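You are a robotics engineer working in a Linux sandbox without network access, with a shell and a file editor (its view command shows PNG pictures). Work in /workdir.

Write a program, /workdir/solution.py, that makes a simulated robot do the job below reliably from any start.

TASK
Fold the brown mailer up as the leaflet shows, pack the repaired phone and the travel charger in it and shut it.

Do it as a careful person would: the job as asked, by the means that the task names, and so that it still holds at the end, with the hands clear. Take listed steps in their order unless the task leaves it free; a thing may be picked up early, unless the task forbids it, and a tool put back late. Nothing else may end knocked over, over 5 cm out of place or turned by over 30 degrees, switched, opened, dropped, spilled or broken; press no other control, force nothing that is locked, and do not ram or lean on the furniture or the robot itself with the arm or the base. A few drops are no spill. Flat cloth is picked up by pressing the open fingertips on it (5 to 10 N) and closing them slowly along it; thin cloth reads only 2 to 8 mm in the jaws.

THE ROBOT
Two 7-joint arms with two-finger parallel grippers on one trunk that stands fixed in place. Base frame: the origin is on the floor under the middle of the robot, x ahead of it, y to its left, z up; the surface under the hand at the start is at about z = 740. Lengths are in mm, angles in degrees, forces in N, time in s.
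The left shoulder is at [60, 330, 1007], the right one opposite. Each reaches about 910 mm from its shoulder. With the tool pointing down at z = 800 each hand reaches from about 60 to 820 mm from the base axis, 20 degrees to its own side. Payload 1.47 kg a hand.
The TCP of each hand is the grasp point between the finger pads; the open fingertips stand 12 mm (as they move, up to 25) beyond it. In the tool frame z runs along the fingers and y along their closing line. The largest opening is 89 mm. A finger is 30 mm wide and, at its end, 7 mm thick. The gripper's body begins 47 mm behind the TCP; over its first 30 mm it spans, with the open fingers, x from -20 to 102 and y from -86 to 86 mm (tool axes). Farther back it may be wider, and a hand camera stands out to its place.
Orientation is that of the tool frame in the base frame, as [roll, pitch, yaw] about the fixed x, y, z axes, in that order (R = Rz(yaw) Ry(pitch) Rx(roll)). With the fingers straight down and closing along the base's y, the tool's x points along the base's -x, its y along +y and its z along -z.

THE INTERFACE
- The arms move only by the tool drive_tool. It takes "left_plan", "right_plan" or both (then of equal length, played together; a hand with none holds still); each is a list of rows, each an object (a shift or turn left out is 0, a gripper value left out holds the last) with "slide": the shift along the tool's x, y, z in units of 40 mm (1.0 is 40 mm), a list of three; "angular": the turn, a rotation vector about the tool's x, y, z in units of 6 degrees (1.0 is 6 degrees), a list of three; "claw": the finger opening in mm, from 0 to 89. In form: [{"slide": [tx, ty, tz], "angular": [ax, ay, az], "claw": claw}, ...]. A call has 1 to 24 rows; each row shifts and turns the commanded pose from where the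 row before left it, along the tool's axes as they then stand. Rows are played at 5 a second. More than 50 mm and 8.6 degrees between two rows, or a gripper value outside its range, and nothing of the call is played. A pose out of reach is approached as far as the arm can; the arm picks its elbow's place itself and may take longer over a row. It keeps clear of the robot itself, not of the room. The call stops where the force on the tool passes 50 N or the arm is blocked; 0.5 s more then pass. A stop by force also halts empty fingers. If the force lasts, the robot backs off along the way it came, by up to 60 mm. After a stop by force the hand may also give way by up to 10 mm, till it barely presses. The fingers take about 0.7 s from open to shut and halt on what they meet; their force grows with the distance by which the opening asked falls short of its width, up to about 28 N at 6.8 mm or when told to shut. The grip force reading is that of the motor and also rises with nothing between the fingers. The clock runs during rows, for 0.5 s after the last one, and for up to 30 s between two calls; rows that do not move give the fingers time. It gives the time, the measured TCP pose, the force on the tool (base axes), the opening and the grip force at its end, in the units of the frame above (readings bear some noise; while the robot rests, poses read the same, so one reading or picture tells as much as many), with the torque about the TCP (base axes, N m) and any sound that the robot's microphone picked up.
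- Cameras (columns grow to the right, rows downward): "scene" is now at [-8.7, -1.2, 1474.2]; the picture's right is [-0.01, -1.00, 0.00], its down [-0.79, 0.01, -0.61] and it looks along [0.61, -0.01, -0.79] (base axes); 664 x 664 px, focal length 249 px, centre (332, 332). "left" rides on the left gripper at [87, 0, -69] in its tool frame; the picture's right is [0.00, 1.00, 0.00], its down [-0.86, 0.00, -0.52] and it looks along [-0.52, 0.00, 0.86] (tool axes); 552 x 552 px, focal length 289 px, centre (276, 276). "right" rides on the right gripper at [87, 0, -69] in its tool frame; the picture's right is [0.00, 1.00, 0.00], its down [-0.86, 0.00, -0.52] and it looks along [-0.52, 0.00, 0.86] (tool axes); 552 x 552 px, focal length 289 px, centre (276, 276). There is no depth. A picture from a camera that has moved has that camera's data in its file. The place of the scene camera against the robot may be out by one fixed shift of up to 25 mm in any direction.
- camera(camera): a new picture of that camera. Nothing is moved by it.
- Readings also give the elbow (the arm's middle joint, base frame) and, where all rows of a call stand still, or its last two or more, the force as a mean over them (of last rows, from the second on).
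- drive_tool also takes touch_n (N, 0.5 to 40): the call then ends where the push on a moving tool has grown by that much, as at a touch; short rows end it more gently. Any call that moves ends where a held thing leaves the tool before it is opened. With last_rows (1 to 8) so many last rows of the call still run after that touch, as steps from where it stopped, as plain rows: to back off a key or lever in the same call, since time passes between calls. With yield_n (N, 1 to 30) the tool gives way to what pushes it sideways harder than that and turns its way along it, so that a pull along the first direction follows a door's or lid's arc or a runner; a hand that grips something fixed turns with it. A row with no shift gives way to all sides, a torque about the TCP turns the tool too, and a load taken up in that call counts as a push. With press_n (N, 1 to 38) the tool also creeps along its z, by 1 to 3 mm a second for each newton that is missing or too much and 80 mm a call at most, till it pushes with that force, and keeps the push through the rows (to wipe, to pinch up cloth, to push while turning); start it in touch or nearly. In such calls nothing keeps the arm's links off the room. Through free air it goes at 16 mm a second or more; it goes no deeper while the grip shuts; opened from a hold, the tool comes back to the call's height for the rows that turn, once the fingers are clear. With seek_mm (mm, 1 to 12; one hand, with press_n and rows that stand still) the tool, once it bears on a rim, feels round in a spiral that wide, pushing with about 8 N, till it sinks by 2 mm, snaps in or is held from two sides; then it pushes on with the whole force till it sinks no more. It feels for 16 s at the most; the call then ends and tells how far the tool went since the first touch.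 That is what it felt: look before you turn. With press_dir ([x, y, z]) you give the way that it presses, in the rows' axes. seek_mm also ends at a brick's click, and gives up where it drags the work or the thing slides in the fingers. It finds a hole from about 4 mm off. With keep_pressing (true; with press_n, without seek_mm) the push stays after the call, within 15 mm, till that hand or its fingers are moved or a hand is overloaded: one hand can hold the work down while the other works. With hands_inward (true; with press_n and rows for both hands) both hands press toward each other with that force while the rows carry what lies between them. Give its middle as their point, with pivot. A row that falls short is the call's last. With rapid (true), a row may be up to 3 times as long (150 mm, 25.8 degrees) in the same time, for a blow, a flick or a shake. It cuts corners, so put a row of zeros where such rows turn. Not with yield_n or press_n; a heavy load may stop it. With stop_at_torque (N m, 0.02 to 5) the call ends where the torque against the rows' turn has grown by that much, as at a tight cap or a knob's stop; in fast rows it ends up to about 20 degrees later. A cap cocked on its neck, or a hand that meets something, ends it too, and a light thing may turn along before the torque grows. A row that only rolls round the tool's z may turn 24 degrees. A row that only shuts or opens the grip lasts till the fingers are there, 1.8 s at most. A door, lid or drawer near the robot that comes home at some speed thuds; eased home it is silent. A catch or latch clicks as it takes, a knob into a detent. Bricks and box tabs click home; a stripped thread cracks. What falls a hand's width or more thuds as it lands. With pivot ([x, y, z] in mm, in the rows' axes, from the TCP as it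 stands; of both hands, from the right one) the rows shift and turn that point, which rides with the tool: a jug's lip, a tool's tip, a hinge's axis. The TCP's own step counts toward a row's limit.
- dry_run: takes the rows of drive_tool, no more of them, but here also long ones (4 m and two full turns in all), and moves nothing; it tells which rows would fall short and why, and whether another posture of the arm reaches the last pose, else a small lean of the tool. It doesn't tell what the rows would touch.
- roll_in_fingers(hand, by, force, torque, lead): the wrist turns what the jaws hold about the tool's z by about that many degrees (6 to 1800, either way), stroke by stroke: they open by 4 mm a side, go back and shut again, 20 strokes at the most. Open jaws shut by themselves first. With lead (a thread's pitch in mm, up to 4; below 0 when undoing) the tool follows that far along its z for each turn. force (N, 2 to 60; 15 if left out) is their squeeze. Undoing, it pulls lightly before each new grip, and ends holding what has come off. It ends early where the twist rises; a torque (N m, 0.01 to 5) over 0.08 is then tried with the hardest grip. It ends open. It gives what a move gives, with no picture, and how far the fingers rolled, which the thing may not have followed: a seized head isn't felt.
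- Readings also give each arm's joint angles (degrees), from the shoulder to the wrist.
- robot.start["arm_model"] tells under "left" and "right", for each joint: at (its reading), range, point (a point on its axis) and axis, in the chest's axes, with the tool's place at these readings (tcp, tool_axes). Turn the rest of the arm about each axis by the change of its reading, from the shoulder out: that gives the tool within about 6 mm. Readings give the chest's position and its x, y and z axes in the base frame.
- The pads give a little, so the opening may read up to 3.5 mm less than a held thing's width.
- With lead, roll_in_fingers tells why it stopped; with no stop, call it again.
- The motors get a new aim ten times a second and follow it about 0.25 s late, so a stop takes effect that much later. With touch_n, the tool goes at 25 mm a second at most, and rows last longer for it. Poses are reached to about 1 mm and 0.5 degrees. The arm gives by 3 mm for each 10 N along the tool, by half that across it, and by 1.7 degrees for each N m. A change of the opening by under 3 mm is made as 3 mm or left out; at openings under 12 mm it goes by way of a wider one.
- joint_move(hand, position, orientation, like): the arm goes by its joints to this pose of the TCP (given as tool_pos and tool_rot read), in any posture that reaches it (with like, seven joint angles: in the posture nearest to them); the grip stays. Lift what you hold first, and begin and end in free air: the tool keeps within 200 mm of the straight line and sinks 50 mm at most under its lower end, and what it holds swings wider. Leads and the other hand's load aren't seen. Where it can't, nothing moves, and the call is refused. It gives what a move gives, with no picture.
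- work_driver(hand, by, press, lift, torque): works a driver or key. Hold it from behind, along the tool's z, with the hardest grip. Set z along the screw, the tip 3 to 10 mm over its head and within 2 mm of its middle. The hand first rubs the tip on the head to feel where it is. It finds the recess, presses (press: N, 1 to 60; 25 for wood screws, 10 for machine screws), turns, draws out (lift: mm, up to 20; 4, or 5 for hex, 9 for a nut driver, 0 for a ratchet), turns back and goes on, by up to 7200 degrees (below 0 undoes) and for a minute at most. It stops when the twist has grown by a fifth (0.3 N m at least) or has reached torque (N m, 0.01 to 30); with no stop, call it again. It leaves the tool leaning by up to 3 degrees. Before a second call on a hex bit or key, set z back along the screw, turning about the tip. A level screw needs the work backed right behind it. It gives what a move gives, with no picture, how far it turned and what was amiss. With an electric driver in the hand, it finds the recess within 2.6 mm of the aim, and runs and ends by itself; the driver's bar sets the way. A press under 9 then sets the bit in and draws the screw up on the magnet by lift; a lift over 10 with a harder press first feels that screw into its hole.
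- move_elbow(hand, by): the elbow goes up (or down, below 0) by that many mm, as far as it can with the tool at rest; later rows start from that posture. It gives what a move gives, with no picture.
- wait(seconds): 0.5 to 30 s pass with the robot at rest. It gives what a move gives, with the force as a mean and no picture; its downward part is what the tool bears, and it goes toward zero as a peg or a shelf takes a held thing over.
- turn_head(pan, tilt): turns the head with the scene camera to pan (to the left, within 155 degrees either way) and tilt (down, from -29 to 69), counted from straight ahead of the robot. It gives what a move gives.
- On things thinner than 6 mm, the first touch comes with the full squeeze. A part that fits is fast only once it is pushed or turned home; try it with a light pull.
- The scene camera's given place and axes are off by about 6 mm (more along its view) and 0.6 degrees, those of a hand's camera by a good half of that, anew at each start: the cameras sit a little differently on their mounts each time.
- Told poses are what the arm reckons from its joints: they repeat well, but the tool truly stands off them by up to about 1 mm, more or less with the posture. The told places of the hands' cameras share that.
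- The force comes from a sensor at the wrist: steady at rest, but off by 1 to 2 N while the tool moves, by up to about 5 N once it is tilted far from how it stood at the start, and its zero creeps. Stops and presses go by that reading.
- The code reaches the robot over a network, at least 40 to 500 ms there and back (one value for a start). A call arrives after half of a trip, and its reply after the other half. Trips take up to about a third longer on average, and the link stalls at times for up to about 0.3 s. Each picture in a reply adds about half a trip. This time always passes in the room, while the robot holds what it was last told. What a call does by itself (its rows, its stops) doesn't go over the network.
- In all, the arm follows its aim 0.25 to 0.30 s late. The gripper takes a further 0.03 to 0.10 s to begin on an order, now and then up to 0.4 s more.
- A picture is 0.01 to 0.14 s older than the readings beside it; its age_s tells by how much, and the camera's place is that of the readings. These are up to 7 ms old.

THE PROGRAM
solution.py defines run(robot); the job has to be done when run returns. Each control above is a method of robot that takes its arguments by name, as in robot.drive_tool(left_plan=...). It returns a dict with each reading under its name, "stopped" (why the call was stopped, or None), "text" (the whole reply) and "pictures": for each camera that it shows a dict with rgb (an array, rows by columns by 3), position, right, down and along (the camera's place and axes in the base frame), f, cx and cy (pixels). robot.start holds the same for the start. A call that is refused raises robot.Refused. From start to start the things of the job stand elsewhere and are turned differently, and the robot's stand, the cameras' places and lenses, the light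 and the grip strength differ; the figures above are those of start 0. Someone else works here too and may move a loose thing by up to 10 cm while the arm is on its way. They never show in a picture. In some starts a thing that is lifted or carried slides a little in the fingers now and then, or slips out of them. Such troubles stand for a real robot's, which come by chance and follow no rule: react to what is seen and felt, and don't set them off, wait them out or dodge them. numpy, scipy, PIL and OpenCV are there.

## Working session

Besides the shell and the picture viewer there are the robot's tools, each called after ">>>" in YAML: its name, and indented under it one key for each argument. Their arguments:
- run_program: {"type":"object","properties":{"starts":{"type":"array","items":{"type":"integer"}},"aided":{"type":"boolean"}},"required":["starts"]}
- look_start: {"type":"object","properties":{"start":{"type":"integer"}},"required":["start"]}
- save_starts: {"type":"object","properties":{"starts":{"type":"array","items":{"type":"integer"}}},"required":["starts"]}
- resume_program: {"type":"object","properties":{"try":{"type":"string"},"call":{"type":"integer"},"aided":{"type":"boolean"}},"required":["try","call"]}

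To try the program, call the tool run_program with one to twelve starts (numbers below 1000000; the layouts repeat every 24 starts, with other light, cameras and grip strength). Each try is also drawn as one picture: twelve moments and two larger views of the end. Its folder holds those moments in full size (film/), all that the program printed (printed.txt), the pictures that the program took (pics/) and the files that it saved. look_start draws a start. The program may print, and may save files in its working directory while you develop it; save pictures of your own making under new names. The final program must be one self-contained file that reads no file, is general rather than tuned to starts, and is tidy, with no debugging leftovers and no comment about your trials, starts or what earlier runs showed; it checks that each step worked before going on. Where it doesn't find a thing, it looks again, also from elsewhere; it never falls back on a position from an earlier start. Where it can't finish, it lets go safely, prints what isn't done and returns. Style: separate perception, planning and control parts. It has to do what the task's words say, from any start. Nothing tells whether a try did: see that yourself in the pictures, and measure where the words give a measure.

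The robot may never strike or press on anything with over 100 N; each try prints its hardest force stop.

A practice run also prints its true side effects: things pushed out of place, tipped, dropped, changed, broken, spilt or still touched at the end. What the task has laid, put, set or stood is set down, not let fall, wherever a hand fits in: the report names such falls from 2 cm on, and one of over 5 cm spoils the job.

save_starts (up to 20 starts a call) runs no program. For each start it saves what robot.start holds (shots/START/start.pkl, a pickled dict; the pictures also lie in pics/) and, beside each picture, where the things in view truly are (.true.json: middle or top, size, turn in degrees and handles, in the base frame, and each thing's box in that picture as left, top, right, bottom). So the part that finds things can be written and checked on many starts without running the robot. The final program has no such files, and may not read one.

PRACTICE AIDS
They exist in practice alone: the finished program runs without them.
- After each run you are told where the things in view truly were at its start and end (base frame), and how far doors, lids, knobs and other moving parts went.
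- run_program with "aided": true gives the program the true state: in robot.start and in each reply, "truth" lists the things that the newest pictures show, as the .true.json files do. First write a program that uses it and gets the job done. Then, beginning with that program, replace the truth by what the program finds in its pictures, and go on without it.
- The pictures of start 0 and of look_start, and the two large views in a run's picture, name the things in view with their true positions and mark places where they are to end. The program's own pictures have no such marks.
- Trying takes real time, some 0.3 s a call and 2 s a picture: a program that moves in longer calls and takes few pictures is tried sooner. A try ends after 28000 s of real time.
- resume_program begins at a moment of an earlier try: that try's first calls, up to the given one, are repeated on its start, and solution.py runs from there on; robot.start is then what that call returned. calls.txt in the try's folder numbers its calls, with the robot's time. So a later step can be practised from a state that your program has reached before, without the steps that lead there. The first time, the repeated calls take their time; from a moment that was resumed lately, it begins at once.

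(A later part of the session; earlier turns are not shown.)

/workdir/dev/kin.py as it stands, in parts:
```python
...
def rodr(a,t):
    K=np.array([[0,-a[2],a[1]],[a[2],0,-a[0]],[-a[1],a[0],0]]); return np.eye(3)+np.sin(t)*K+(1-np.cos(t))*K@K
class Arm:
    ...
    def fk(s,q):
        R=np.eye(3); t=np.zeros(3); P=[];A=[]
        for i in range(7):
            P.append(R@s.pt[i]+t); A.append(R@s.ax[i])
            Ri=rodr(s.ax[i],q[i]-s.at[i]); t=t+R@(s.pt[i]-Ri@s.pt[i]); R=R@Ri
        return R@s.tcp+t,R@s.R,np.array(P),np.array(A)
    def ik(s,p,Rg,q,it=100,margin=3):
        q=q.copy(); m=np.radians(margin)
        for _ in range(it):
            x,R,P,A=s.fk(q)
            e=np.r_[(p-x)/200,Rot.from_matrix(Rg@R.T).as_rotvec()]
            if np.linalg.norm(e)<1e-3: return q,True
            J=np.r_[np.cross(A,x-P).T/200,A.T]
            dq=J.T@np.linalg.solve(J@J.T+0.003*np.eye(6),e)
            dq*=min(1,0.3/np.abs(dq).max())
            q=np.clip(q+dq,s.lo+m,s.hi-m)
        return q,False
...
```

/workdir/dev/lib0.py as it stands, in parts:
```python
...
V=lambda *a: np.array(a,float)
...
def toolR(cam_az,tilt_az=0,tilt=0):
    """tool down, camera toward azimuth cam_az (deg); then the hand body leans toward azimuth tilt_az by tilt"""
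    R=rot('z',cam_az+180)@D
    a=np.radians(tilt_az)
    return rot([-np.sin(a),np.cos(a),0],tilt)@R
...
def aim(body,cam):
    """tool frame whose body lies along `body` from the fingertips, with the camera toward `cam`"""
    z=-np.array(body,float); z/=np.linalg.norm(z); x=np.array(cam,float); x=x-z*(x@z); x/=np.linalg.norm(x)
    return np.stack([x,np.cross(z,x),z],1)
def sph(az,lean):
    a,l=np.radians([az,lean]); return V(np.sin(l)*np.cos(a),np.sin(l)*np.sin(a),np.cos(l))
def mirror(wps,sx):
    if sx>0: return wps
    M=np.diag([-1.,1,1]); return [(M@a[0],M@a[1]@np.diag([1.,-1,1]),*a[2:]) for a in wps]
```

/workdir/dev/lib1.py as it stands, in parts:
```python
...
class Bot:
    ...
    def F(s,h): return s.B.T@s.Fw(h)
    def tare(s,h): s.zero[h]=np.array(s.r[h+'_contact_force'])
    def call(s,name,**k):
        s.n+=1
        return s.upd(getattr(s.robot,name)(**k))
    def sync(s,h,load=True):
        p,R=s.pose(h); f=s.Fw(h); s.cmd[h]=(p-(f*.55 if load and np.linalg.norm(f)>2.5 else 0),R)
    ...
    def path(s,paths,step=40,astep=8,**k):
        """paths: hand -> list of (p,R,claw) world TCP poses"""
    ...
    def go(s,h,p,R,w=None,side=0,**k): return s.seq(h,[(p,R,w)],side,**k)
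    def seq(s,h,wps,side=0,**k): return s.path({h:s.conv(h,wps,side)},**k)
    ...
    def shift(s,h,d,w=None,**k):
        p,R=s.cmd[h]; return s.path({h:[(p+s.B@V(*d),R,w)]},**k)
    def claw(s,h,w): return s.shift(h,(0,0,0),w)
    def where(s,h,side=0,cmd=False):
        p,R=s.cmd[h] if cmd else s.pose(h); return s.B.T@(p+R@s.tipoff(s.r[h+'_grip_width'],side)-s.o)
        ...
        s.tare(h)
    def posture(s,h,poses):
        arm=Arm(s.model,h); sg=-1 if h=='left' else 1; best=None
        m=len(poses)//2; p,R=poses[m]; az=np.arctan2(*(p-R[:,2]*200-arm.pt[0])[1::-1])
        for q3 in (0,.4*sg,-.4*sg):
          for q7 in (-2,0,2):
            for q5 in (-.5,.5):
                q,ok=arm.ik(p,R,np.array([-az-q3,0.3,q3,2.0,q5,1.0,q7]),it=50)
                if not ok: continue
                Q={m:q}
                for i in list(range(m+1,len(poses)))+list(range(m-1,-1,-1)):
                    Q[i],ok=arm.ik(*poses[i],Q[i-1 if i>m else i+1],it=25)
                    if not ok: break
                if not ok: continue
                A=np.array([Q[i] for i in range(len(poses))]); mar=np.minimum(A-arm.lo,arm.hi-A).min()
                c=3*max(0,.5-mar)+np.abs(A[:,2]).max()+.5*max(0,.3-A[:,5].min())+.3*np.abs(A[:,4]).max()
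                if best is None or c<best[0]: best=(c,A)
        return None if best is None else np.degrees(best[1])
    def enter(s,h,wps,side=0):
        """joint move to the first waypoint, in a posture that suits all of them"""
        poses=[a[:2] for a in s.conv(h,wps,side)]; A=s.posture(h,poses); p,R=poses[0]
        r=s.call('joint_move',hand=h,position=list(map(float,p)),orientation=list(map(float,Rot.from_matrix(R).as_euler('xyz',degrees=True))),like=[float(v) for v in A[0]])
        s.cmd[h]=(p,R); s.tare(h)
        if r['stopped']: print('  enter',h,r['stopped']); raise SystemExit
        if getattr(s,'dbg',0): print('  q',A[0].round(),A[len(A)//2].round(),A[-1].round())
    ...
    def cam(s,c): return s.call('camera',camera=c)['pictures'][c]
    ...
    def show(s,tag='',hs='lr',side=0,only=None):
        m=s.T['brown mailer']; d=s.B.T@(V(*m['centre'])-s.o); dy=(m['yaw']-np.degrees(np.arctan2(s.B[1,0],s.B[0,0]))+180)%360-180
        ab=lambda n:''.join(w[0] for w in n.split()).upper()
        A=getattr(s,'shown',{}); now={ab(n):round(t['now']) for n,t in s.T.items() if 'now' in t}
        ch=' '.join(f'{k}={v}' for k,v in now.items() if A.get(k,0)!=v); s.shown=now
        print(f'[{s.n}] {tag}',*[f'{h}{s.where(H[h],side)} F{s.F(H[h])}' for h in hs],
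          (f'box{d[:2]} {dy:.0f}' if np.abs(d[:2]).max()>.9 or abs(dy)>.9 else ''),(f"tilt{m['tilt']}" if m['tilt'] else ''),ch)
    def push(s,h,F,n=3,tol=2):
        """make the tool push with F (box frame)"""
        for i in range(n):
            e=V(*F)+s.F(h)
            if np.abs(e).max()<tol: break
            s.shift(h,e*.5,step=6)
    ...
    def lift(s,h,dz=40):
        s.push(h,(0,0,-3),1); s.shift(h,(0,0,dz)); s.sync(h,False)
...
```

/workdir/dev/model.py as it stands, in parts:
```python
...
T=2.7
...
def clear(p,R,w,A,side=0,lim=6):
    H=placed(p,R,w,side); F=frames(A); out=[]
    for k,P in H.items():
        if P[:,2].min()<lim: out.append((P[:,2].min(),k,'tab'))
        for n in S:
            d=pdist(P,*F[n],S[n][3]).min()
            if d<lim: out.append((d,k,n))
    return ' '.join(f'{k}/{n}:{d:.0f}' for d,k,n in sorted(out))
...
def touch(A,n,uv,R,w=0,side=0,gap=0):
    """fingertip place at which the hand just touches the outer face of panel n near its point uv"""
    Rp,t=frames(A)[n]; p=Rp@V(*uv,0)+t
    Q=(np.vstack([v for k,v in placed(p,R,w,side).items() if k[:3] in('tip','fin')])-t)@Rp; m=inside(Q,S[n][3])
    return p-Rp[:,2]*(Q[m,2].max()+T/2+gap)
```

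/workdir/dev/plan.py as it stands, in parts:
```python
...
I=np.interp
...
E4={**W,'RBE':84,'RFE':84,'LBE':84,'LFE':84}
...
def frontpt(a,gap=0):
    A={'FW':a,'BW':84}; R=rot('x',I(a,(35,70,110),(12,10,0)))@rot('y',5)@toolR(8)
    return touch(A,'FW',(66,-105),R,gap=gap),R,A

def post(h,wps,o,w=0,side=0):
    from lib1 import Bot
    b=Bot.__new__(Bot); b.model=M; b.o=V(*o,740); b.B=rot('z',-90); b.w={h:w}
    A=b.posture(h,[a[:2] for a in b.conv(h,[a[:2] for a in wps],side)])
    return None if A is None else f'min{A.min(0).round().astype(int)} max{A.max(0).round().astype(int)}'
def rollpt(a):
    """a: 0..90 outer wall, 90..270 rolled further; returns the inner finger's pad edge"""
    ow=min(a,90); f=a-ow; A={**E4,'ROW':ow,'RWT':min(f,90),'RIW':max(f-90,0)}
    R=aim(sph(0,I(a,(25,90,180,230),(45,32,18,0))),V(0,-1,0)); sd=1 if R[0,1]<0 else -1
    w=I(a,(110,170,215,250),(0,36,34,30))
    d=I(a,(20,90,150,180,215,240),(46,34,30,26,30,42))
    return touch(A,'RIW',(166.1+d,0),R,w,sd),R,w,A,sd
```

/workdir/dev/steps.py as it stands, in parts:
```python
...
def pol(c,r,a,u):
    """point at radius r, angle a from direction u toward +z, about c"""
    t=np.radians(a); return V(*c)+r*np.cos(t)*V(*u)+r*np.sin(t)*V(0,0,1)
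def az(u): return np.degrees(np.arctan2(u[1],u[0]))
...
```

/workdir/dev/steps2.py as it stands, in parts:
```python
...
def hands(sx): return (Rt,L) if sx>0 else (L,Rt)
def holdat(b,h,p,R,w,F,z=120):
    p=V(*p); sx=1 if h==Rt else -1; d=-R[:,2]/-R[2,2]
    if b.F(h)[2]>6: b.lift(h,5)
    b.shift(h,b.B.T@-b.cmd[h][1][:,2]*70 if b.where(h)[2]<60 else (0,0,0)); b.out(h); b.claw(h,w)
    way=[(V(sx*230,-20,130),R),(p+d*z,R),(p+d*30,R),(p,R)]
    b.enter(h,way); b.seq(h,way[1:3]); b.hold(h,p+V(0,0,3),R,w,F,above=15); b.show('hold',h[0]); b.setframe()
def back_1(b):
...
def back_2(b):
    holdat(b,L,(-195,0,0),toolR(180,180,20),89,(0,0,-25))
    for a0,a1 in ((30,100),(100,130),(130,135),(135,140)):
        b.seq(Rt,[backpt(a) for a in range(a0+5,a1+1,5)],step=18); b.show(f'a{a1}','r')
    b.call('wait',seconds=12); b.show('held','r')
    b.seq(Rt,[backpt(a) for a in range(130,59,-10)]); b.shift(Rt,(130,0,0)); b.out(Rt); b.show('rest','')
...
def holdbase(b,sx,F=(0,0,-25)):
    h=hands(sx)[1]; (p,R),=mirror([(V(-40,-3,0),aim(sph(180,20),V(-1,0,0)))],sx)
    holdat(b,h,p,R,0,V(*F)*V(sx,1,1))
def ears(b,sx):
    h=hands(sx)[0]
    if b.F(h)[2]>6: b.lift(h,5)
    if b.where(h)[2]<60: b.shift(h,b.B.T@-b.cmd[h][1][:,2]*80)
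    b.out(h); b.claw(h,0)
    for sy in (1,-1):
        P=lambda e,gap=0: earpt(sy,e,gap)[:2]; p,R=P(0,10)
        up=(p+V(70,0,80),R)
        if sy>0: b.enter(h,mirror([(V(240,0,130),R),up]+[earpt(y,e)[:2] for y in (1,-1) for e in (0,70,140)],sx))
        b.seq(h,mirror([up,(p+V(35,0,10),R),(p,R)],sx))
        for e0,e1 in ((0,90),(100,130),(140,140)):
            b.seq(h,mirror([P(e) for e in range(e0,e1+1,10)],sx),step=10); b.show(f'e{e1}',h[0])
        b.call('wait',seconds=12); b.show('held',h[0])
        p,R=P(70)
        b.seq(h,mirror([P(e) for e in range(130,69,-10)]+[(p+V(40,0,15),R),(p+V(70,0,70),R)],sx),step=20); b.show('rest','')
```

View /workdir/dev/a.png

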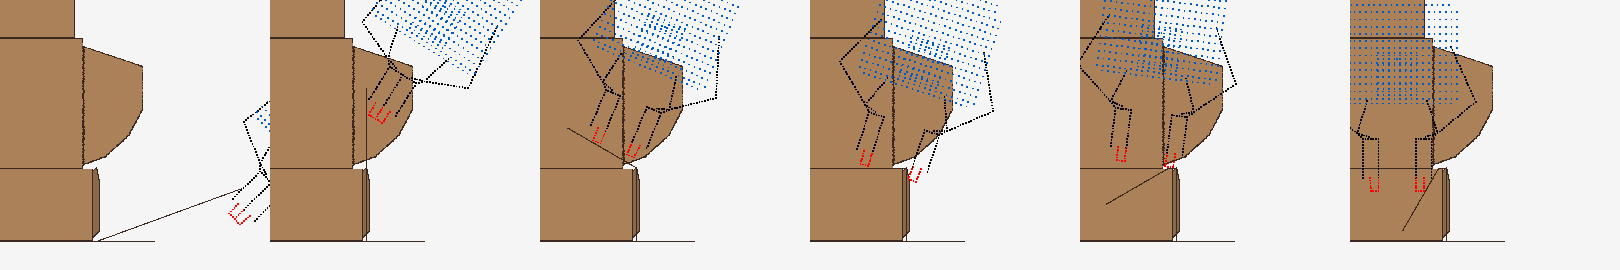

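```bash
cd /workdir/dev; python - <<'E'
s=open('kin.py').read()
s=s.replace("def ik(s,p,Rg,q,it=100,margin=3):","def ik(s,p,Rg,q,it=100,margin=3,fix=False):").replace("            dq=J.T@","            if fix: J[:,2]=0\n            dq=J.T@")
open('kin.py','w').write(s)
s=open('lib1.py').read()
s=s.replace("for q3 in (0,.4*sg,-.4*sg):","for q3 in (0,.5,-.5,1,-1):").replace("q5,1.0,q7]),it=50)","q5,1.0,q7]),it=40,fix=True)").replace("it=25)","it=25,fix=True)")
s=s.replace("c=3*max(0,.5-mar)+np.abs(A[:,2]).max()+.5*max(0,.3-A[:,5].min())+.3*np.abs(A[:,4]).max()","c=4*max(0,.55-mar)+.5*abs(q3)+1.5*max(0,.35-A[:,5].min())+.3*np.ptp(A[:,4])")
s=s.replace("for q5 in (-.5,.5):","for q5 in (-.7,.7):")
open('lib1.py','w').write(s)
s=open('plan.py').read()
a=s.index('def rollpt')
s=s[:a]+'''def sideR(lean): return aim(sph(0,lean),V(0,-1,0))
SD=1 if sideR(0)[0,1]<0 else -1
def raisept(a,gap=0):
    A={**E4,'ROW':a,'RWT':10}; R=sideR(I(a,(25,90),(38,28)))
    return touch(A,'RIW',(166.1+I(a,(25,90),(44,36)),0),R,0,SD,gap),R,0
ROLL=[((88,98),26,0),((76,91),24,20),((66,80),22,42),((62,71),20,48),((61,63),18,48),((60,52),10,47),((60,40),3,46),((61,30),0,44)]
ROLL=[(V(x,0,z),sideR(l),w) for (x,z),l,w in ROLL]
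'''
open('plan.py','w').write(s)
E
cat > t1.py <<'E'
from plan import *
for a in (15,20,25,30,45,60,75,90):
    p,R,w=raisept(a); print(a,p,clear(p,R,w,{**E4,'ROW':a,'RWT':10},SD))
import time; t=time.time()
for x in (415,440):
  W_=[(V(240,0,130),sideR(30))]+[raisept(a) for a in (25,60,90)]+ROLL[::2]+[(V(92,0,30),sideR(0))]
  print(post('right',W_,(x,0)),time.time()-t)
  print(post('right',[(V(240,0,130),sideR(6)),(V(210,0,0),sideR(6)),(V(130,0,118),sideR(6))],(x,0)))
  p,R,_=frontpt(35); print(x,'front',post('right',[(V(200,-60,130),toolR(0)),(V(45,-100,0),toolR(0,-90,6)),(p+V(0,-25,0),R)]+[frontpt(a) for a in (35,70,110,140)],(x,0)))
E
python t1.py
```

```text
15 [213.2   0.   17.3] fin+/RIW:-0
20 [210.2   0.   29.2] fin+/RIW:-1
25 [206.6   0.   40. ] fin+/RIW:0
30 [201.2   0.   50.2] fin+/RIW:-0
45 [180.9   0.   75.8] fin+/RIW:-0
60 [155.6   0.   93.9] fin+/RIW:0 tip+/RIW:4
75 [126.3   0.  104. ] fin+/RIW:0 tip+/RIW:1
90 [ 97.2   0.  105.6] tip+/RIW:0 fin+/RIW:2 tip-/RIW:5
None 0.288236141204834
None
415 front min[ 24 -24   0 141 -40   8 112] max[ 49   7   0 163   8  51 168]
None 1.1562798023223877
None
440 front min[ 22 -19   0 137 -37   8 111] max[ 46   9   0 161   8  50 162]
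```

```bash
cd /workdir/dev; cat > t2.py <<'E'
from plan import *
arm=ARM['right']; arm.lo[6]=-7; arm.hi[6]=7
B=rot('z',-90); o=V(425,0,740)
W_=[(V(240,0,130),sideR(30)),(V(210,0,0),sideR(6)),(V(130,0,118),sideR(6))]+[raisept(a) for a in (25,90)]+[ROLL[4]]+[(V(92,0,30),sideR(0))]
for q3 in (-90,-60,-30,0,30,60,90):
    out=[]; q=np.radians([-20-q3,10,q3,140,40,50,150.])
    for a in W_:
        R=B@a[1]; p=o+B@a[0]-R[:,2]*24
        q,ok=arm.ik(p,R,q,it=300,fix=True); out.append(f'{np.degrees(q[[1,4,5,6]]).round().astype(int)}{"" if ok else "X"}')
    P=arm.fk(q)[2]
    print(q3,*out,P[3].round())
E
python t2.py
```

```text
-90 [  0  43  57 145]X [ -6   0  20 194]X [  7  17  49 193]X [-15  48  32 141]X [ 15  61  50 155]X [ 56  82  73 157] [ 76  79  81 164] [   4.  -47. 1079.]
-60 [-22  15  46 170] [ 18  44  31 162] [-11  -5  44 211] [ 13  67  55 127] [ -8  35  34 174] [ 11  47  35 174] [ 23  32  39 190] [  96. -191. 1268.]
-30 [-12  31  51 157] [  9  25  25 175] [ -6   3  44 204] [  7  62  49 130] [ -4  42  37 169] [  6  37  31 181] [ 13  11  34 205] [ 132. -244. 1283.]
0 [-11  38  54 152] [  8  15  23 183] [ -5   8  44 201] [  6  59  46 131] [ -4  45  38 167] [  5  32  29 184] [ 11   0  33 213] [ 150. -272. 1285.]
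30 [-12  44  58 148] [  9   4  22 191] [ -6  12  45 198] [  7  56  43 133] [ -4  47  39 165] [  6  27  28 188] [ 13 -11  34 221] [ 168. -299. 1283.]
60 [-21  54  67 141] [ 17 -22  24 210] [-10  20  46 191] [ 11  49  38 138] [ -7  52  42 162] [ 10  16  26 196] [ 22 -32  39 236] [ 202. -353. 1268.]
90 [-12  52  65 139]X [-84  91  90 141] [ -7  17  49 193]X [ 15  47  31 141]X [-15  61  50 155]X [-56  82  73 157] [-76  79  81 164] [   4.  -47. 1079.]
```

```bash
cd /workdir/dev; cat > t2.py <<'E'
from plan import *
arm=ARM['right']; arm.lo[[4,6]]=-7; arm.hi[[4,6]]=7
def ik(p,Rg,q,psi):
    def sw(P):
        a=P[5]-P[0]; a/=np.linalg.norm(a); up=V(0,0,1)-a*a[2]; up/=np.linalg.norm(up); e=P[3]-P[0]
        return np.arctan2(e@np.cross(a,up),e@up)
    for _ in range(200):
        x,R,P,A=arm.fk(q); e=np.r_[(p-x)/200,Rot.from_matrix(Rg@R.T).as_rotvec(),psi-sw(P)]
        if np.linalg.norm(e)<2e-3: return q,True
        g=[(sw(arm.fk(q+1e-4*np.eye(7)[i])[2])-sw(P))/1e-4 for i in range(7)]
        J=np.r_[np.cross(A,x-P).T/200,A.T,[g]]; dq=J.T@np.linalg.solve(J@J.T+.002*np.eye(7),e); q=q+dq*min(1,.3/np.abs(dq).max())
    return q,False
B=rot('z',-90); o=V(425,0,740)
W_=[(V(240,0,130),sideR(20)),(V(210,0,0),sideR(6)),(V(130,0,118),sideR(6))]+[raisept(a) for a in (25,90)]+[ROLL[4]]+[(V(92,0,30),sideR(0))]
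for q0 in ([0,10,0,140,40,50,150.],[0,24,0,130,-130,-40,-30.]):
  for psi in (-40,-20,0,20,40,60,80):
    out=[]; q=np.radians(q0)
    for a in W_:
        R=B@a[1]; p=o+B@a[0]-R[:,2]*24
        q,ok=ik(p,R,q,np.radians(psi)); out.append(f'{np.degrees(q[[4,5,6]]).round().astype(int)}{"" if ok else "X"}')
    P=arm.fk(q)[2]
    print(psi,*out,P[3].round(),np.degrees(q[:4]).round())
E
python t2.py
```

```text
-40 [ 59  75 141] [ 68  50 147] [ 50  62 169] [ 82  80 120] [ 75  70 149] [ 72  59 160] [ 55  52 175] [  48. -121. 1218.] [107.  41. -76. 132.]
-20 [ 45  60 151] [ 50  34 158] [ 32  50 182] [ 72  63 124] [ 63  53 155] [ 57  43 168] [ 33  39 189] [  95. -189. 1267.] [ 95.  23. -61. 134.]
0 [ 27  50 165] [ 15  23 183] [  8  44 201] [ 59  46 131] [ 45  38 167] [ 32  29 184] [  0  33 213] [ 150. -272. 1285.] [ 33.  11.  -0. 136.]
20 [  2  45 184] [-33  26 218] [-19  46 221] [ 36  32 147] [ 14  29 189] [ -9  25 214] [-33  39 237] [ 203. -355. 1267.] [-28.  23.  61. 134.]
40 [-23  49 204] [-59  41 236] [-41  55 237] [ -5  26 177] [-25  31 218] [-44  34 240] [-55  52 252] [ 247. -425. 1218.] [-41.  41.  76. 132.]
60 [-44  59 220] [-74  57 244] [-57  69 248] [-43  35 205] [-52  43 237] [-64  49 252] [-69  67 259] [ 279. -474. 1148.] [-45.  60.  84. 130.]
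80 [-58  73 230] [-84  75 247] [-68  84 255] [-63  50 218] [-68  58 246] [-77  66 258] [-81  84 263] [ 299. -498. 1064.] [-45.  79.  91. 129.]
-40 [-120  -75  -52] [-117  -54  -43] [-130  -67  -17] [-99 -80 -74] [-105  -73  -43] [-111  -64  -29] [-131  -58   -8] [ 179. -119. 1180.] [ 71.  49. -59. 103.]
-20 [-135  -63  -38] [-139  -41  -25] [-150  -57   -1] [-111  -64  -68] [-119  -58  -34] [-129  -50  -17] [-153  -50   10] [ 205. -168. 1210.] [ 56.  38. -33. 100.]
0 [-155  -54  -19] [-170  -36    4] [-173  -53   20] [-128  -50  -56] [-140  -46  -17] [-155  -42    5] [-180  -47   33] [ 235. -216. 1219.] [33. 34. -0. 99.]
20 [-179  -51    5] [-204  -37   37] [-198  -54   43] [-152  -40  -34] [-169  -40    9] [-186  -39   34] [-207  -50   56] [ 267. -262. 1210.] [ 10.  38.  33. 100.]
40 [-204  -54   29] [-232  -46   62] [-220  -61   62] [-184  -37   -3] [-201  -41   39] [-217  -44   61] [-229  -58   74] [ 301. -307. 1180.] [ -5.  49.  59. 103.]
60 [-224  -62   49] [-250  -60   75] [-237  -72   76] [-214  -42   27] [-228  -50   63] [-239  -55   78] [-247  -70   85] [ 332. -342. 1128.] [-13.  63.  76. 106.]
80 [-240  -75   63] [-262  -76   81] [-251  -86   85] [-237  -53   47] [-246  -63   77] [-255  -70   87] [-260  -85   91] [ 352. -359. 1059.] [-16.  79.  88. 107.]
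```

```bash
cd /workdir/dev; cat >> kin.py <<'E'
def iks(s,p,Rg,q,psi,it=40):
    """IK with the elbow swung outward by psi (rad) about the shoulder-wrist line; joints are not limited"""
    out=np.sign(s.pt[0][1])
    for _ in range(it):
        x,R,P,A=s.fk(q); a=P[5]-P[0]; a/=np.linalg.norm(a); n=np.cross(a,[0,0,1.]); n=rodr(a,-out*psi)@n/np.linalg.norm(n)
        e=np.r_[(p-x)/200,Rot.from_matrix(Rg@R.T).as_rotvec(),-(P[3]-P[0])@n/300]
        if np.linalg.norm(e)<5e-3: return q,True
        g=np.r_[np.cross(A[:3],P[3]-P[:3])@n/300,np.zeros(4)]
        J=np.r_[np.cross(A,x-P).T/200,A.T,[g]]; dq=J.T@np.linalg.solve(J@J.T+.002*np.eye(7),e); q=q+dq*min(1,.5/np.abs(dq).max())
    return q,False
Arm.iks=iks
E
python - <<'E'
s=open('lib1.py').read()
a=s.index('    def posture'); e=s.index('    def enter')
s=s[:a]+'''    def posture(s,h,poses):
        arm=Arm(s.model,h); out=1 if h=='left' else -1; best=None
        p,R=poses[0]; az=np.arctan2(*(p-R[:,2]*200-arm.pt[0])[1::-1])
        for psi in np.radians((-20,0,20,40,55,70)):
            q=np.array([-az+out*psi,.3+.6*abs(psi),-out*psi,2.1,0,1.0,0]); Q=[]
            x,R0,P,A=arm.fk(q); q[6]=np.arctan2(R[:,0]@R0[:,1],R[:,0]@R0[:,0])*np.sign(A[6]@R0[:,2])
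            for pose in poses:
                q,ok=arm.iks(*pose,q,psi); Q.append(q)
                if not ok: break
            if not ok: continue
            Q=np.array(Q); mid=(Q.max(0)+Q.min(0))/2; Q-=np.round((mid-(arm.lo+arm.hi)/2)/2/np.pi)*2*np.pi
            mar=np.minimum(Q-arm.lo,arm.hi-Q).min()
            c=4*max(0,.55-mar)+.4*abs(psi-.35)+2*max(0,.45-Q[:,5].min())
            if getattr(s,'dbg',0)>1: print('   psi',round(np.degrees(psi)),round(c,2),np.degrees(Q.min(0)).round(),np.degrees(Q.max(0)).round())
            if mar>0 and (best is None or c<best[0]): best=(c,Q)
        return None if best is None else np.degrees(best[1])
'''+s[e:]
open('lib1.py','w').write(s)
E
sed -i "s/b.w={h:w}/b.w={h:w}; b.dbg=2/" plan.py; cat > t1.py <<'E'
from plan import *
import time; t=time.time()
for x in (425,):
  W_=[(V(240,0,130),sideR(30))]+[raisept(a) for a in (25,60,90)]+ROLL[::2]+[(V(92,0,30),sideR(0))]
  print(post('right',W_,(x,0)),time.time()-t)
  print(post('left',mirror(W_,-1),(x,0)),time.time()-t)
  p,R,_=frontpt(35); print(x,'front',post('right',[(V(200,-60,130),toolR(0)),(V(45,-100,0),toolR(0,-90,6)),(p+V(0,-25,0),R)]+[frontpt(a) for a in (35,70,110,140)],(x,0)))
E
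python t1.py
```

```text
   psi -20 3.49 [  71.   19. -120.  132.   33.   39.  124.] [120.  23. -60. 144.  72.  67. 189.]
   psi 0 4.98 [ -3. -11.  -6. 133.   0.  29. 131.] [ 36.  11.   3. 146.  59.  54. 213.]
   psi 20 4.85 [-122.   20.   60.  132.  -33.   25. -213.] [ -25.   23.  121.  149.   36.   46. -123.]
   psi 40 2.88 [-108.   39.   75.  130.  -55.   26. -183.] [ -38.   41.  106.  150.   -5.   52. -108.]
   psi 55 1.44 [-102.   54.   78.  128.  -66.   32. -161.] [ -41.   57.  102.  148.  -30.   63. -101.]
   psi 70 0.63 [ -99.   68.   79.  127.  -75.   42. -147.] [-42.  72. 100. 146. -44.  75. -97.]
min[ -99   68   79  127  -75   42 -147] max[-42  72 100 146 -44  75 -97] 0.09317445755004883
   psi -20 3.49 [  71.   19. -120.  132.   33.   39.  124.] [120.  23. -60. 144.  72.  67. 189.]
   psi 0 4.98 [ -3. -11.  -6. 133.   0.  29. 131.] [ 36.  11.   2. 146.  59.  54. 213.]
   psi 20 4.85 [  58.  -23. -120.  132.  -33.   25. -213.] [ 155.  -20.  -59.  149.   36.   46. -123.]
   psi 40 2.88 [-107.   39.   75.  130.  -55.   26. -183.] [ -38.   41.  106.  150.   -5.   52. -108.]
   psi 55 2.86 [  63.  115. -123.  127.  105.  122.  127.] [104. 124. -99. 148. 139. 157. 168.]
   psi 70 1.91 [  70.  102. -117.  127.   96.  110.  124.] [108. 109. -98. 145. 120. 144. 166.]
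min[  70  102 -117  127   96  110  124] max[108 109 -98 145 120 144 166] 0.16592621803283691
   psi -20 2.0 [ 106.   20. -139.  137.   22.   13.   88.] [162.  28. -66. 160.  57.  54. 112.]
   psi 0 2.3 [ 23. -21.  -1. 140. -39.   8. 111.] [ 47.   7.   4. 162.   8.  51. 165.]
   psi 20 3.28 [-115.   20.   66.  138.  -74.   24.  131.] [-23.  28. 139. 157. -22.  54. 190.]
   psi 40 3.69 [-94.  40.  78. 136. -85.  42. 146.] [-33.  42. 121. 156. -40.  63. 194.]
   psi 55 3.83 [-84.  54.  83. 134. -91.  56. 154.] [-36.  56. 115. 156. -51.  73. 195.]
   psi 70 3.89 [-77.  68.  86. 133. -96.  70. 161.] [-38.  70. 113. 156. -59.  84. 194.]
425 front min[ 106   20 -139  137   22   13   88] max[162  28 -66 160  57  54 112]
```

```bash
cd /workdir/dev; python - <<'E'
s=open('lib1.py').read()
s=s.replace("q=np.array([-az+out*psi,.3+.6*abs(psi),-out*psi,2.1,0,1.0,0])","q=np.array([-out*az-1.3*np.sign(psi),.1+abs(psi),1.3*np.sign(psi),2.3,-psi,1.0,0])")
s=s.replace("def posture(s,h,poses):","def posture(s,h,poses,psis=(0,20,40,55,70)):").replace("np.radians((-20,0,20,40,55,70))","np.radians(psis)")
s=s.replace("def enter(s,h,wps,side=0):","def enter(s,h,wps,side=0,psis=(0,20,40,55,70)):").replace("A=s.posture(h,poses);","A=s.posture(h,poses,psis);")
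open('lib1.py','w').write(s)
s=open('steps2.py').read()
s+='''
def flift2(b,h,edge,u,r,amax,cam,pre=12,w=50,lean=6):
    u=V(*u); e=V(*edge); R=toolR(cam,az(u),lean); sd=1 if R[:,1]@u>0 else -1
    b.seq(h,[(e+u*8+V(0,0,40),R,w),(e+u*8+V(0,0,10),R)],sd); b.sync(h,False); b.tare(h)
    b.go(h,e+u*7+V(0,0,-5),R,None,sd,touch_n=2,step=2)
    b.shift(h,-u*8+V(0,0,-1),step=5)
    b.push(h,-u*pre+V(0,0,-3),5,1.2); b.show('preload',h[0],sd)
    p=b.where(h,sd,True); r=r-pre*.55; c=p-u*r; a1=np.degrees(12/r)
    b.seq(h,[(pol(c,r,a,u),R) for a in np.linspace(0,a1,4)[1:]],sd); b.show('begun',h[0],sd)
    n=int(np.ceil(r*np.radians(amax-a1)/7))
    b.seq(h,[(pol(c,r,a,u),R) for a in np.linspace(a1,amax,n+1)[1:]],sd); b.show('lifted',h[0],sd)
    b.call('wait',seconds=2)
    b.seq(h,[(pol(c,r+22,amax,u),R),(pol(c,r+22,amax,u)+u*40,R)],sd); b.show('off',''); b.sync(h,False)
def clear_hand(b,h):
    if b.F(h)[2]>6: b.lift(h,5)
    if b.where(h)[2]<60: b.shift(h,b.B.T@-b.cmd[h][1][:,2]*80)
    b.out(h)
def frontpush(b):
    P=lambda a,gap=0: frontpt(a,gap)[:2]
    b.push(L,(0,0,-25)); p,R=P(36)
    b.seq(Rt,[(p+V(0,-25,60),R,0),(p+V(0,-18,0),R),(p,R)]); b.show('under','r')
    for a0,a1 in ((35,60),(60,120),(120,130),(130,140),(140,145)):
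        b.seq(Rt,[P(a) for a in range(a0+5,a1+1,5)],step=10); b.show(f'a{a1}','r')
    b.call('wait',seconds=12)
    p,R=P(70); b.seq(Rt,[P(a) for a in range(130,69,-10)]+[(p+V(0,-10,70),R)],step=15); b.show('rest')
def sidelift(b,sx):
    h=hands(sx)[0]; clear_hand(b,h); b.claw(h,50)
    way=mirror([(V(240,0,130),sideR(6)),(V(210,0,0),sideR(6))]+[raisept(a) for a in (25,60,90)]+ROLL[::2]+[(V(92,0,30),sideR(0))],sx)
    b.enter(h,[a[:2] for a in way],psis=(60,))
    flift2(b,h,(sx*226.3,-3,0),(sx,0,0),128,60,-90,pre=8)
def roll(b,sx):
    h=hands(sx)[0]; sd=SD*sx; p,R,_=raisept(22)
    b.seq(h,mirror([(p+V(45,0,80),R,0),(p+V(25,0,0),R),(p,R)],sx),sd); b.show('under',h[0],sd)
    for a0,a1 in ((20,60),(60,90)):
        b.seq(h,mirror([raisept(a) for a in range(a0+5,a1+1,5)],sx),sd,step=12); b.show(f'a{a1}',h[0],sd)
    for i,a in enumerate(mirror(ROLL,sx)):
        b.seq(h,[a],sd,step=6); b.show(f'roll{i}',h[0],sd)
    for w in (32,22,14,8,0):
        b.seq(h,mirror([(V(min(101-w,96-w/2),0,30),sideR(0),w)],sx),sd); b.show(f'w{w} {b.r[h+"_grip_width"]}',h[0],sd)
    b.cam(h); b.cam('scene')
    b.claw(h,30); b.show('open',h[0],sd); b.shift(h,(0,0,70)); b.show('up','')
'''
s=s.replace("b.enter(h,way); b.seq(h,way[1:3])","b.enter(h,way,psis=(0,20,40)); b.seq(h,way[1:3])")
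s=s.replace("for e0,e1 in ((0,90),(100,130),(140,140)):","for e0,e1 in ((0,140),(148,148)):").replace("b.call('wait',seconds=12); b.show('held',h[0])","b.call('wait',seconds=12)")
s=s.replace("for y in (1,-1) for e in (0,70,140)],sx))","for y in (1,-1) for e in (0,70,140)],sx),psis=(0,))")
open('steps2.py','w').write(s)
E
python t1.py | grep -v psi
cat > ../solution.py <<'E'
import sys; sys.path.insert(0,'/workdir/dev')
from steps2 import *
def run(robot):
    b=Bot(robot,True)
    frontpush(b); print('CP',b.n)
    b.out(Rt)
    holdbase(b,1); ears(b,1); print('CP',b.n)
    b.out(Rt); clear_hand(b,L)
    holdbase(b,-1,(5,0,-30)); ears(b,-1); b.cam('scene'); b.show('ears'); print('CP',b.n)
    sidelift(b,-1); print('CP',b.n)
    roll(b,-1)
E
```

```text
min[ -99   68   79  127  -75   42 -147] max[-42  72 100 146 -44  75 -97] 0.08480310440063477
min[ -99   68   79  127  -75   42 -147] max[-42  72 100 146 -44  76 -97] 0.13985371589660645
425 front min[ 23 -22  -1 140 -39   8 111] max[ 47   7   4 162   8  51 165]
```

>>> resume_program:
  try: "037_start9"
  call: 177
  aided: true

```text
start 9: the program ran to its end; ended at 473 s after 103 calls; force stops 0; side effects: mailer is still touched; picture: runs/038_start9/film.png
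truly, at the start (base frame, mm): brown mailer middle [566.0, 38.0, 741.0], turned -69.0 degrees; repaired phone middle [728.0, -282.0, 748.0], turned 112.0 degrees; brown mailer inside top [569.0, 40.0, 743.0], turned -69.0 degrees; travel charger middle [763.0, -177.0, 750.0], turned -32.0 degrees; brown mailer left front ear middle [443.0, 120.0, 741.0], turned to -0.0 degrees (shut 90.0, open 0.0); brown mailer left wall top middle [508.0, 191.0, 741.0], turned to 0.0 degrees (shut 90.0, open 0.0); brown mailer left inner wall middle [496.0, 222.0, 741.0], turned to 0.0 degrees (shut 90.0, open 0.0); brown mailer left outer wall middle [520.0, 159.0, 741.0], turned to -0.0 degrees (shut 90.0, open 0.0); brown mailer front wall middle [485.0, 8.0, 741.0], turned to 0.0 degrees (shut 90.0, open 0.0); brown mailer left back ear middle [603.0, 181.0, 741.0], turned to 0.0 degrees (shut 90.0, open 0.0); brown mailer right front ear middle [528.0, -104.0, 741.0], turned to -0.0 degrees (shut 90.0, open 0.0); brown mailer back wall middle [647.0, 69.0, 741.0], turned to -0.0 degrees (shut 90.0, open 0.0); brown mailer left lid wing middle [688.0, 202.0, 741.0], turned to 0.0 degrees (shut 90.0, open 0.0); brown mailer right inner wall middle [635.0, -145.0, 741.0], turned to 0.0 degrees (shut 90.0, open 0.0); brown mailer right wall top middle [624.0, -114.0, 741.0], turned to 0.0 degrees (shut 90.0, open 0.0); brown mailer lid middle [727.0, 100.0, 741.0], turned to -0.0 degrees (shut 90.0, open 0.0)
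truly, at the end (base frame, mm): brown mailer middle [411.0, 12.0, 741.0], turned -79.0 degrees; repaired phone middle [728.0, -282.0, 748.0], turned 112.0 degrees; brown mailer inside top [415.0, 13.0, 743.0], turned -79.0 degrees; travel charger middle [763.0, -177.0, 750.0], turned -32.0 degrees; brown mailer right front ear middle [391.0, -88.0, 775.0], turned to 90.9 degrees (shut 90.0, open 0.0); brown mailer left lid wing middle [467.0, 134.0, 856.0], turned to 6.8 degrees (shut 90.0, open 0.0); brown mailer right back ear middle [470.0, -82.0, 775.0], turned to 71.0 degrees (shut 90.0, open 0.0); brown mailer front wall middle [349.0, 0.0, 771.0], turned to 77.2 degrees (shut 90.0, open 0.0); brown mailer right outer wall middle [435.0, -115.0, 742.0], turned to 0.1 degrees (shut 90.0, open 0.0); brown mailer back wall middle [474.0, 24.0, 771.0], turned to 76.5 degrees (shut 90.0, open 0.0); brown mailer left back ear middle [432.0, 115.0, 776.0], turned to 84.0 degrees (shut 90.0, open 0.0); brown mailer left front ear middle [355.0, 101.0, 775.0], turned to 84.6 degrees (shut 90.0, open 0.0); brown mailer lid middle [489.0, 27.0, 855.0], turned to 4.5 degrees (shut 90.0, open 0.0); brown mailer right wall top middle [441.0, -148.0, 742.0], turned to 0.0 degrees (shut 90.0, open 0.0); brown mailer left outer wall middle [388.0, 139.0, 742.0], turned to 0.6 degrees (shut 90.0, open 0.0); brown mailer right lid wing middle [507.0, -81.0, 856.0], turned to 7.0 degrees (shut 90.0, open 0.0)
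truly, parts that move: brown mailer left front ear turns from 90 (shut) to 0 (open) degrees: -0 at the start, -12.2 to 143.6 on the way, 84.6 at the end; brown mailer left wall top turns from 90 (shut) to 0 (open) degrees: 0 at the start, -0.6 to 4.5 on the way, -0.6 at the end; brown mailer left inner wall turns from 90 (shut) to 0 (open) degrees: 0 at the start, -0.3 to 4.5 on the way, -0.3 at the end; brown mailer left outer wall turns from 90 (shut) to 0 (open) degrees: -0 at the start, -0 to 0.9 on the way, 0.6 at the end; brown mailer front wall turns from 90 (shut) to 0 (open) degrees: 0 at the start, 0 to 140.8 on the way, 77.2 at the end; brown mailer left back ear turns from 90 (shut) to 0 (open) degrees: 0 at the start, -1 to 141.3 on the way, 84 at the end; brown mailer right front ear turns from 90 (shut) to 0 (open) degrees: -0 at the start, -12.2 to 154.2 on the way, 90.9 at the end; brown mailer back wall turns from 90 (shut) to 0 (open) degrees: -0 at the start, -0 to 87.4 on the way, 76.5 at the end
 0  BW=78
[33] e140 r[81.1 25.1 31.4] F[10.9  0.  -0.1] box[-3.8  5.1] 3 tilt1 BW=87 LOW=1
[34] e148 r[71.7 26.2 29.6] F[ 0.8 -1.1  0.5] box[-4.8  6.2] 4  BW=76 L=4
[36] rest box[-4.8  6.2] 4  
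[38] e140 r[ 76.  -22.5  30.3] F[1.1 0.3 0.7] box[-4.8  6.2] 4  FW=75 RFE=148
[39] e148 r[ 71.9 -24.6  30. ] F[0.6 0.4 0.7] box[-4.8  6.2] 4  FW=73 RFE=154
[41] rest box[-3.8  6.1] 4  FW=72 RFE=91
CP 41
[58] hold r[39.2 -1.8  7.5] F[ 5.  -1.2 30.4] box[-5.9  3.2] 4  LOW=0
[63] e140 l[-75.7  22.9  30.4] F[-1.7 -0.   0.2]   BW=79 LBE=136
[64] e148 l[-70.8  25.   29.8] F[-0.4 -0.2  0.3]   BW=76 LBE=141
[66] rest   BW=74 LBE=84
[68] e140 l[-76.  -23.3  30.5] F[-0.8  1.1  1.2] box[-1.   0.1] 0  FW=81 LFE=137
[69] e148 l[-71.8 -25.4  30.1] F[-0.8  0.8  0.3] box[-1.   0.1] 0  FW=79 LFE=144
[71] rest box[-1.   0.1] 0  FW=77 LFE=85
[72] ears l[-191.1  -29.1   99.7] F[0.2 0.4 0.3] r[44.3 -8.   7.5] F[ 4.5 -1.2 29.8] box[-1.   0.1] 0  RLW=9
CP 72
[79] preload l[-232.6   -2.3    0.4] F[-9.  -0.4  2.5] box[-2.8 -7.7] 5  BW=81 L=5 RLW=7 LLW=6
[80] begun l[-231.5   -2.6   11.9] F[-6.5  0.6  0.6] box[-2.8 -7.7] 5  LWT=4 LIW=4
[81] lifted l[-167.    -3.6  107.8] F[-0.1 -0.3  0.1] box[-2.8 -7.7] 5  LOW=1 LWT=-1
[83] off box[-2.8 -7.7] 5  LIW=0
CP 83
[84] under l[-209.4   -0.3   33.9] F[-0.1 -0.6  0.2] box[-2.8 -7.7] 5  
[85] a60 l[-156.2    0.3   94.6] F[-0.2 -0.6 -0.1] box[-2.8 -7.7] 5  
[86] a90 l[-97.4   0.4 106.2] F[-0.7 -0.3  0.2] box[-2.8 -7.7] 5  
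[87] roll0 l[-88.6  -0.5  98.8] F[-0.3 -0.3  0. ] box[-2.8 -7.7] 5  
[88] roll1 l[-76.5   0.6  91.1] F[-0.2 -0.8  0.2] box[-2.8 -7.7] 5  
[89] roll2 l[-66.7  -0.1  80.7] F[-0.1 -0.7  0.3] box[-2.8 -7.7] 5  
[90] roll3 l[-62.4   0.2  71.8] F[-0.2 -0.6  0.2] box[-2.8 -7.7] 5  
[91] roll4 l[-61.9   0.3  64.9] F[-1.3 -0.3  2.2] box[-2.8 -7.7] 5  
[92] roll5 l[-60.1   0.5  52.9] F[-0.3 -0.2 -0.1] box[-2.8 -7.7] 5  BW=77 L=4 LLW=7
[93] roll6 l[-61.   -0.3  40.4] F[-0.5 -0.4  0.2] box[-2.8 -7.7] 5  
[94] roll7 l[-60.7   0.2  31.4] F[-0.4 -0.4  0.2] box[-2.8 -7.7] 5  
[95] w32 31.9 l[-69.6  -0.1  30.7] F[ 0.  -0.7  0.4] box[-2.8 -7.7] 5  LBE=90
[96] w22 22.0 l[-79.3  -0.5  30.7] F[-0.3 -0.5  0.5] box[-2.8 -7.7] 5  
[97] w14 14.1 l[-87.   -0.4  30.1] F[-0.2 -0.7  0.6] box[-2.8 -7.7] 5  BW=76
[98] w8 8.4 l[-91.6  -0.2  30.5] F[-0.5 -0.7  0. ] box[-2.8 -7.7] 5  LBE=92
[99] w0 4.0 l[-97.   -0.4  30.3] F[-7.1 -3.2  4.8] box[-2.8 -7.7] 5  LBE=90
[102] open l[-85.8  -0.4  30.5] F[ 0.  -0.5  0.5] box[-2.8 -7.7] 5  LBE=84
[103] up box[-2.8 -7.7] 5
```

```bash
cd /workdir; ls; ls dev; ls runs | tail -5; cat solution.py; wc -l dev/*.py
```

```text
dev
pics
runs
shots
solution.py
start0
__pycache__
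a.png
fing.py
geo.py
kin.py
lib0.py
lib1.py
m0.png
m1.png
m2.png
m3.png
model.py
mont.py
o1.py
ortho.py
plan.py
steps.py
steps2.py
summ.py
t1.py
t2.py
034_start9
035_start9
036_start9
037_start9
038_start9
import sys; sys.path.insert(0,'/workdir/dev')
from steps2 import *
def run(robot):
    b=Bot(robot,True)
    frontpush(b); print('CP',b.n)
    b.out(Rt)
    holdbase(b,1); ears(b,1); print('CP',b.n)
    b.out(Rt); clear_hand(b,L)
    holdbase(b,-1,(5,0,-30)); ears(b,-1); b.cam('scene'); b.show('ears'); print('CP',b.n)
    sidelift(b,-1); print('CP',b.n)
    roll(b,-1)
   12 dev/fing.py
   14 dev/geo.py
   49 dev/kin.py
  137 dev/lib0.py
  165 dev/lib1.py
   95 dev/model.py
   10 dev/mont.py
   11 dev/o1.py
   22 dev/ortho.py
   32 dev/plan.py
   91 dev/steps.py
   99 dev/steps2.py
    7 dev/summ.py
    7 dev/t1.py
   22 dev/t2.py
  773 total
```

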